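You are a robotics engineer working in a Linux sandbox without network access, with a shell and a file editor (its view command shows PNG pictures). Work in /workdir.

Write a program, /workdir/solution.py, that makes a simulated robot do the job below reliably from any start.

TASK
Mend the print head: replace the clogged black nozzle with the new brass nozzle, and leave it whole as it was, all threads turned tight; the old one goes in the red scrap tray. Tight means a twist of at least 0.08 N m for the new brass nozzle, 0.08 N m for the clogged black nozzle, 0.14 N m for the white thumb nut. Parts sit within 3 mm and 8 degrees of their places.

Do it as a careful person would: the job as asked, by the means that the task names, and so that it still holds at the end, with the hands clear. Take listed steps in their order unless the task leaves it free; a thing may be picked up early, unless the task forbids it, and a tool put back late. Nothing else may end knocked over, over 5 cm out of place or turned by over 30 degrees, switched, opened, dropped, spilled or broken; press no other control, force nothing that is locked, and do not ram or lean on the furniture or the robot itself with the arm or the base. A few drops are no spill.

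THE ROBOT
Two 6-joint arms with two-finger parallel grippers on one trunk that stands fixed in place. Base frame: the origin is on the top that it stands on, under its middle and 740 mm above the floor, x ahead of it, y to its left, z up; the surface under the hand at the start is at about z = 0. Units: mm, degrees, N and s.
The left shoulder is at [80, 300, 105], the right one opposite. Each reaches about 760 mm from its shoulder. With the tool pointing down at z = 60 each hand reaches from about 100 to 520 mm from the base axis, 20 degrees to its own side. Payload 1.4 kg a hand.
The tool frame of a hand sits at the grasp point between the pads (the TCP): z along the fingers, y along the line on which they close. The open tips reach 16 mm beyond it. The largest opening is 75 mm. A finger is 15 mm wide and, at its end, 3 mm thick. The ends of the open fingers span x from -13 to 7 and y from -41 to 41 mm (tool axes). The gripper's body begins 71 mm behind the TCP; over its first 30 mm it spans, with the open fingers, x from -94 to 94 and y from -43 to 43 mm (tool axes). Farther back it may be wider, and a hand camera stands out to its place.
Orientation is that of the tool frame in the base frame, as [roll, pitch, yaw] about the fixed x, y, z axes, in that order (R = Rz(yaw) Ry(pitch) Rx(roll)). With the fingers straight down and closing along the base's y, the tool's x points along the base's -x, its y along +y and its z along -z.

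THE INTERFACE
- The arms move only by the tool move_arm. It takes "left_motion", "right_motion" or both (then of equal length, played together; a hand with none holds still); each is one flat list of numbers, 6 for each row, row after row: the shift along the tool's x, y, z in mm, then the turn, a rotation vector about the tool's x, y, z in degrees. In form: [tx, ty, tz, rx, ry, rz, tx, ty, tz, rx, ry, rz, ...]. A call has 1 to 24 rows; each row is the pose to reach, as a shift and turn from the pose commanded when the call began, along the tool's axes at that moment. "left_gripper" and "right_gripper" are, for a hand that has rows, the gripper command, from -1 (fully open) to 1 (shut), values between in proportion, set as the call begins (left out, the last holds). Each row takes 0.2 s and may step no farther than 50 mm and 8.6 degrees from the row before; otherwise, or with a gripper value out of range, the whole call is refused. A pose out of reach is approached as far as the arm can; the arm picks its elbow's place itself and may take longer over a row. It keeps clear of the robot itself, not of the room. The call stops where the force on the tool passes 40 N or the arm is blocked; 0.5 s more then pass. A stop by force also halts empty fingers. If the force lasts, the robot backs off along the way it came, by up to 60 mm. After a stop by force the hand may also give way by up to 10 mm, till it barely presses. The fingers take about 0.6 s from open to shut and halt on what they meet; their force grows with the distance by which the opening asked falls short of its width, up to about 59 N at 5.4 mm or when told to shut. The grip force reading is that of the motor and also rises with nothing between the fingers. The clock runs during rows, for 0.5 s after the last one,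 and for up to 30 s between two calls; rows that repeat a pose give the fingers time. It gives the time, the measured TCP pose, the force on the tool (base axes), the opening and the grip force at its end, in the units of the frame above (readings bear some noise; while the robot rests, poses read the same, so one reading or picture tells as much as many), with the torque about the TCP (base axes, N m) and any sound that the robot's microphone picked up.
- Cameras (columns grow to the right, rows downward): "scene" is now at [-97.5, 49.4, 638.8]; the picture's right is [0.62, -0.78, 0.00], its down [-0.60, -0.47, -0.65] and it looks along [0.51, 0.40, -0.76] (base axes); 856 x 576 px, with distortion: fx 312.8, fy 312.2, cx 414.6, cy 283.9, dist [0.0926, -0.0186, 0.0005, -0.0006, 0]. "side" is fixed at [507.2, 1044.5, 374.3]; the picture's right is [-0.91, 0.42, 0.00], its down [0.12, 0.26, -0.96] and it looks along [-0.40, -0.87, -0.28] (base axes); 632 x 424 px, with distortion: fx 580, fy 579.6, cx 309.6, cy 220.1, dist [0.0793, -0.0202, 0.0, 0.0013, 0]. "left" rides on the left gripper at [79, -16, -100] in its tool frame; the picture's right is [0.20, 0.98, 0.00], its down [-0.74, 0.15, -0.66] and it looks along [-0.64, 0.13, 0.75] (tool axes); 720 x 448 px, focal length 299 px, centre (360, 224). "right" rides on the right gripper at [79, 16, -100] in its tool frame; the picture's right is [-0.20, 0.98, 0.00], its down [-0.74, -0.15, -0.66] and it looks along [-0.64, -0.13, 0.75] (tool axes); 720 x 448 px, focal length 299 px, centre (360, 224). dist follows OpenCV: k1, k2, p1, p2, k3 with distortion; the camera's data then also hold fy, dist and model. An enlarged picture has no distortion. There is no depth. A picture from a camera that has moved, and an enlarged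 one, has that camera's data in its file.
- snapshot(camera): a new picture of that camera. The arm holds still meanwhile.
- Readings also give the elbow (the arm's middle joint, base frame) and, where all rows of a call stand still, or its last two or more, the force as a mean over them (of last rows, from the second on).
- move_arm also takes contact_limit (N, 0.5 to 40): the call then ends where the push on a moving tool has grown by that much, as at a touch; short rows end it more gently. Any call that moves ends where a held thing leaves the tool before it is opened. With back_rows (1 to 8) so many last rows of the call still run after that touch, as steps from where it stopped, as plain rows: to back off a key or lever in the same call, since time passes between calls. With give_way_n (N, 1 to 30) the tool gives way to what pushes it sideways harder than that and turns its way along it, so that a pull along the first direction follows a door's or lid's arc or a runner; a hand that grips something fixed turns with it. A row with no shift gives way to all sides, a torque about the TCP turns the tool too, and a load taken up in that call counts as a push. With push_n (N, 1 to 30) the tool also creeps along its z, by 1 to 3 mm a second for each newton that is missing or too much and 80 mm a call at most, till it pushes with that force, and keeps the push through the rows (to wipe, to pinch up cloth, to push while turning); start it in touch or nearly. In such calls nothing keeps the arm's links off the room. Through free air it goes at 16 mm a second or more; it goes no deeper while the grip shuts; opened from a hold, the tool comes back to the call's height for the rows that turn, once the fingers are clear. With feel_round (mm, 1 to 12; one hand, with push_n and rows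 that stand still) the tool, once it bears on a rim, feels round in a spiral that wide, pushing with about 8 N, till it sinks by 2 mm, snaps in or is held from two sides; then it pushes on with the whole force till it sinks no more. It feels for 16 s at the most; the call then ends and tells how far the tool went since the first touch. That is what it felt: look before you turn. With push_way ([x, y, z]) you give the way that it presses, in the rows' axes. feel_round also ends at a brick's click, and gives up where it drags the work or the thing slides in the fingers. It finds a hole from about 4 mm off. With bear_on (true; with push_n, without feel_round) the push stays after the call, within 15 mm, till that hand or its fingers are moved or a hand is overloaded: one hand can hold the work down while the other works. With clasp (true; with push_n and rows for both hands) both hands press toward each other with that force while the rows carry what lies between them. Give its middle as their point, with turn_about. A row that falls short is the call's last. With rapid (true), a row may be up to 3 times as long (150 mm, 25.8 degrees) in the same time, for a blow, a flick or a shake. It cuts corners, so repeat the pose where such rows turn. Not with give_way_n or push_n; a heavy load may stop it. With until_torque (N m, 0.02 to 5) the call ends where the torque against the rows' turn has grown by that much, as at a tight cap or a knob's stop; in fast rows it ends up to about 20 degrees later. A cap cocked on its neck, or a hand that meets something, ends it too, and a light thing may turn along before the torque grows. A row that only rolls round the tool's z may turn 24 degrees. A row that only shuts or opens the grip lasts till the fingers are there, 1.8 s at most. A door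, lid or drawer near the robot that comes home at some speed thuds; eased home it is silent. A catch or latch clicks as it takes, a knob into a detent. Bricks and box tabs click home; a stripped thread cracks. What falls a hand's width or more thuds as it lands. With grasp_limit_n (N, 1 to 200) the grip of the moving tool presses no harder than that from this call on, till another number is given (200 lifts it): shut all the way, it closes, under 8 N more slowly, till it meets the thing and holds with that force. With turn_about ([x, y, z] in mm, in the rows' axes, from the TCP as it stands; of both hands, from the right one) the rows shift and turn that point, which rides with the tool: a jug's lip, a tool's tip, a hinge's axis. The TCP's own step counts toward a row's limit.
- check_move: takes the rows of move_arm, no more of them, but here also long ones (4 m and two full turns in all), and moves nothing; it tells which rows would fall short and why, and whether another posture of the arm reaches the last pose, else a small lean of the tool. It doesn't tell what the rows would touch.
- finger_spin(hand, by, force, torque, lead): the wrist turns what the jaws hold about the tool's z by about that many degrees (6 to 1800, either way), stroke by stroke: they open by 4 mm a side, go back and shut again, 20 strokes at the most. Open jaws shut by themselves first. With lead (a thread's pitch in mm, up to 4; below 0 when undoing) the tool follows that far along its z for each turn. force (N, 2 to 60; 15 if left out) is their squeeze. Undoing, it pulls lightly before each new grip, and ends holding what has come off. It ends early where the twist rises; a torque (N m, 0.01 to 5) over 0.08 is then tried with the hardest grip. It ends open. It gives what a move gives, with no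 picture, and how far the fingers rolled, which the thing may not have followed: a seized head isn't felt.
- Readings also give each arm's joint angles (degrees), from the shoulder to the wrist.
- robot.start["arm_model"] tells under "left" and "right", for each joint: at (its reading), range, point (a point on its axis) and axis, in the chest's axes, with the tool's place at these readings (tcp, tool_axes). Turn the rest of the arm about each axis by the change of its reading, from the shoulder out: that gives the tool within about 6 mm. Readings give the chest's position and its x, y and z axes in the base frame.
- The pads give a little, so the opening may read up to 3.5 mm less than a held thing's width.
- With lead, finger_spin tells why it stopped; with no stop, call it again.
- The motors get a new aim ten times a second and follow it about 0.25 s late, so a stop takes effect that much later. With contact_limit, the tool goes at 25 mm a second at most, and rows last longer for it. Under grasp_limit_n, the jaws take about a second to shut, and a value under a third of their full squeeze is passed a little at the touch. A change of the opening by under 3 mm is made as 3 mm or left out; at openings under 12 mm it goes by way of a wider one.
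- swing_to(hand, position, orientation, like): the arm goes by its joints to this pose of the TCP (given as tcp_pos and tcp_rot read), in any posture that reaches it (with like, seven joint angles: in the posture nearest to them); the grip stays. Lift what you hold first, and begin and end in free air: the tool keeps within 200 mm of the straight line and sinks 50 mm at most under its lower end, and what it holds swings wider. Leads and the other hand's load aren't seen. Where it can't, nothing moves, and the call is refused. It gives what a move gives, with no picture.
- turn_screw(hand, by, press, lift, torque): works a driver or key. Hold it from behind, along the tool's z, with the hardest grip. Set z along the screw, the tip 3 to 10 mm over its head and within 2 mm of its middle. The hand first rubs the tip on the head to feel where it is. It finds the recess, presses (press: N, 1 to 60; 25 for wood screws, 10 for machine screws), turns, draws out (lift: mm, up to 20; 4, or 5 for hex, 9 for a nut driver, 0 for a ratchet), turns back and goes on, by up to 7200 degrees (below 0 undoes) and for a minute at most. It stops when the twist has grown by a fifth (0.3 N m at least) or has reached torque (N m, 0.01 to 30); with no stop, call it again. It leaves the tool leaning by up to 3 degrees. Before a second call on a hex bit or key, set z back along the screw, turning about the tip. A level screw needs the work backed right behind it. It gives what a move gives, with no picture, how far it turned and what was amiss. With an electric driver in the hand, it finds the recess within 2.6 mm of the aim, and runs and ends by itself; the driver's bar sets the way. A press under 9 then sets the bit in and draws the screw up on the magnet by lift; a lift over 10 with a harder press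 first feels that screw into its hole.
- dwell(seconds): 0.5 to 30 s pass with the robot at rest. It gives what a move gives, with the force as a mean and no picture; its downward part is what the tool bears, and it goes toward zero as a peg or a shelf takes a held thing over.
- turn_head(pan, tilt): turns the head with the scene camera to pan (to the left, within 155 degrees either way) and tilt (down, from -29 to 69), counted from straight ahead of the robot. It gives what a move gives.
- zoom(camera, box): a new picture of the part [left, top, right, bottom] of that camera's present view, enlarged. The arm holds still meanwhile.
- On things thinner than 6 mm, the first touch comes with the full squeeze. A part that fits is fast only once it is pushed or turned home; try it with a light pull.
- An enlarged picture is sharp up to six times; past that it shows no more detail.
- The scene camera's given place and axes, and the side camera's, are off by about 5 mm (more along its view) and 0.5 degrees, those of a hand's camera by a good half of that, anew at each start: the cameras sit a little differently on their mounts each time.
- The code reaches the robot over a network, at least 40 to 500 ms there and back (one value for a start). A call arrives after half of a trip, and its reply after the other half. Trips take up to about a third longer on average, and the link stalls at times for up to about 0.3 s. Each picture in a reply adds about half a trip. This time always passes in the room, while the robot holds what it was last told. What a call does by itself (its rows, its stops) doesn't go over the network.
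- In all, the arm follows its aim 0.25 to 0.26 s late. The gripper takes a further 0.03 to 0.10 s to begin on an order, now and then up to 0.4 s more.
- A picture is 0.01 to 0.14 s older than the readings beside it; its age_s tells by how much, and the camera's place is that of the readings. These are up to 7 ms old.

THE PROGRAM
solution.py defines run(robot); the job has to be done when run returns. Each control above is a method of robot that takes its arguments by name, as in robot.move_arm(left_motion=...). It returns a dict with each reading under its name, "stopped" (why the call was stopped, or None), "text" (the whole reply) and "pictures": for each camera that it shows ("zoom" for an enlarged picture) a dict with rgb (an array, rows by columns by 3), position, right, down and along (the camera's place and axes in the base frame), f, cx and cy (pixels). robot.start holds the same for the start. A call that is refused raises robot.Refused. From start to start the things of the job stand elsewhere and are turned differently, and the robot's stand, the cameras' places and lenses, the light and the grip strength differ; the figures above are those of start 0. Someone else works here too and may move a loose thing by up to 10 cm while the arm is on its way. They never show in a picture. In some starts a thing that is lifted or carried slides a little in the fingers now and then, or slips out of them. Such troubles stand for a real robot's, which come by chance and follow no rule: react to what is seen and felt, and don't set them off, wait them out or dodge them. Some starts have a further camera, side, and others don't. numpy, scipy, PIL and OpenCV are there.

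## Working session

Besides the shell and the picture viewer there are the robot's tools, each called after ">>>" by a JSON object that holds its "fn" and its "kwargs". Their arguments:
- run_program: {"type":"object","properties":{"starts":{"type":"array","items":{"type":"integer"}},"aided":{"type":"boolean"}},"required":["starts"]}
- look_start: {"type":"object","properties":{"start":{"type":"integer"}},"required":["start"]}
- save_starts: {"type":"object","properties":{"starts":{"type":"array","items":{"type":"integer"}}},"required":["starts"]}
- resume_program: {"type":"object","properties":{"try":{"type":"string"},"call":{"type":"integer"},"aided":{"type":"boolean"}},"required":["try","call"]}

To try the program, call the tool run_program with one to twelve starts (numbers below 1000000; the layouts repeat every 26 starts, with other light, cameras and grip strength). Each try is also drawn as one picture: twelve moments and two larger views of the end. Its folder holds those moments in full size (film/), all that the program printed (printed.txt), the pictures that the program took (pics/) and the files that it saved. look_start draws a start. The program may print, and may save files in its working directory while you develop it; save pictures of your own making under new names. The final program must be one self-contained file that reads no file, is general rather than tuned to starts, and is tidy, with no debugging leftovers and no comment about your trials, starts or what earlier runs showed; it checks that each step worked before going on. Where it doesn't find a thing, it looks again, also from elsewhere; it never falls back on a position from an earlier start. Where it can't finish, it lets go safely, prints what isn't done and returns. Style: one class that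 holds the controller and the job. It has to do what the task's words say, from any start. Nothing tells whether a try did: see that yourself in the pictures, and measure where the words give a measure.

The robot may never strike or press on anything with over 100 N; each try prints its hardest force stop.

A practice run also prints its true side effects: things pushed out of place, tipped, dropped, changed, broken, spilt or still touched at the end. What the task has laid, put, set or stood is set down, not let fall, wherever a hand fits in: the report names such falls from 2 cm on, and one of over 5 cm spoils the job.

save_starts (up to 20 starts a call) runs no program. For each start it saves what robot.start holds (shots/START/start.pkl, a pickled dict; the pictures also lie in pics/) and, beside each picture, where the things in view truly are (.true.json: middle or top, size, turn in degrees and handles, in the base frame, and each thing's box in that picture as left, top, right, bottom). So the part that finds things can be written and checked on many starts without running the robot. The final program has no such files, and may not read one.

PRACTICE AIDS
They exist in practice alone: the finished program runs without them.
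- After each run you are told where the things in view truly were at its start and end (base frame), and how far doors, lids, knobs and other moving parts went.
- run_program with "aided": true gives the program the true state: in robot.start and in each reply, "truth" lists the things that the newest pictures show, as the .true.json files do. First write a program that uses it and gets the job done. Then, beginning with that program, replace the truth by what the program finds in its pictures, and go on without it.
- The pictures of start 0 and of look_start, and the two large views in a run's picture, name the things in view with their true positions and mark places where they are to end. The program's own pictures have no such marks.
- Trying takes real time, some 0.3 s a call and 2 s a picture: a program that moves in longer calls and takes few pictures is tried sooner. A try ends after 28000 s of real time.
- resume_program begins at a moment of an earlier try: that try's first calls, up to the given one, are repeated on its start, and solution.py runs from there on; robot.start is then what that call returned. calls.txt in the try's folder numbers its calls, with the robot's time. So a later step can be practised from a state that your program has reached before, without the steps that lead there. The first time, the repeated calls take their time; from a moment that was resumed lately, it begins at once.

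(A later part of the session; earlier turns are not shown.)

View /workdir/v/a.png

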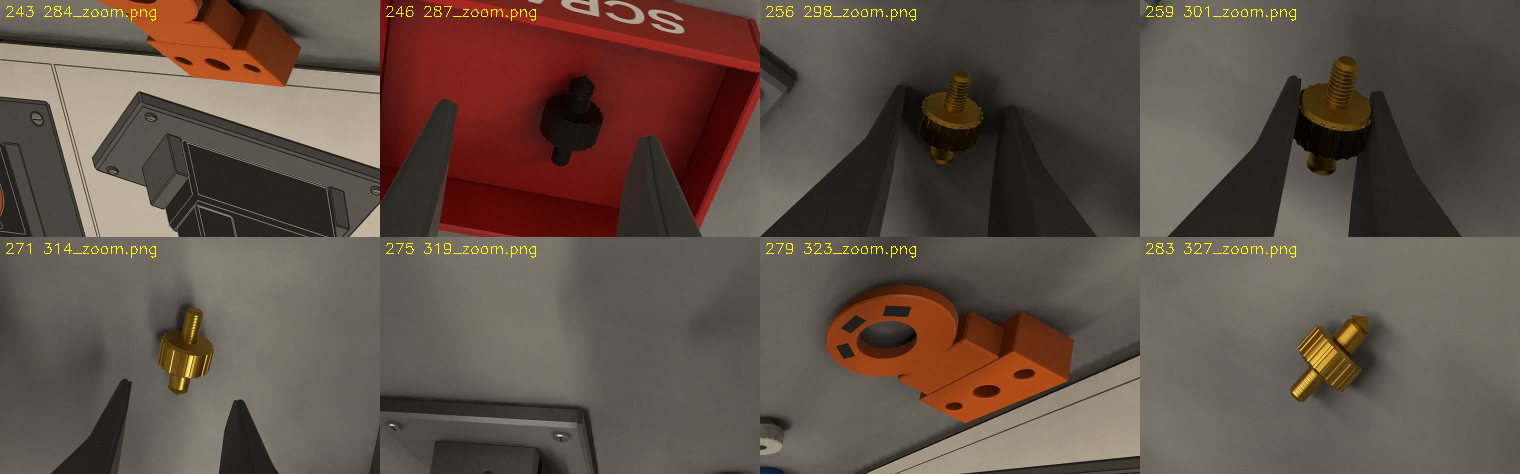

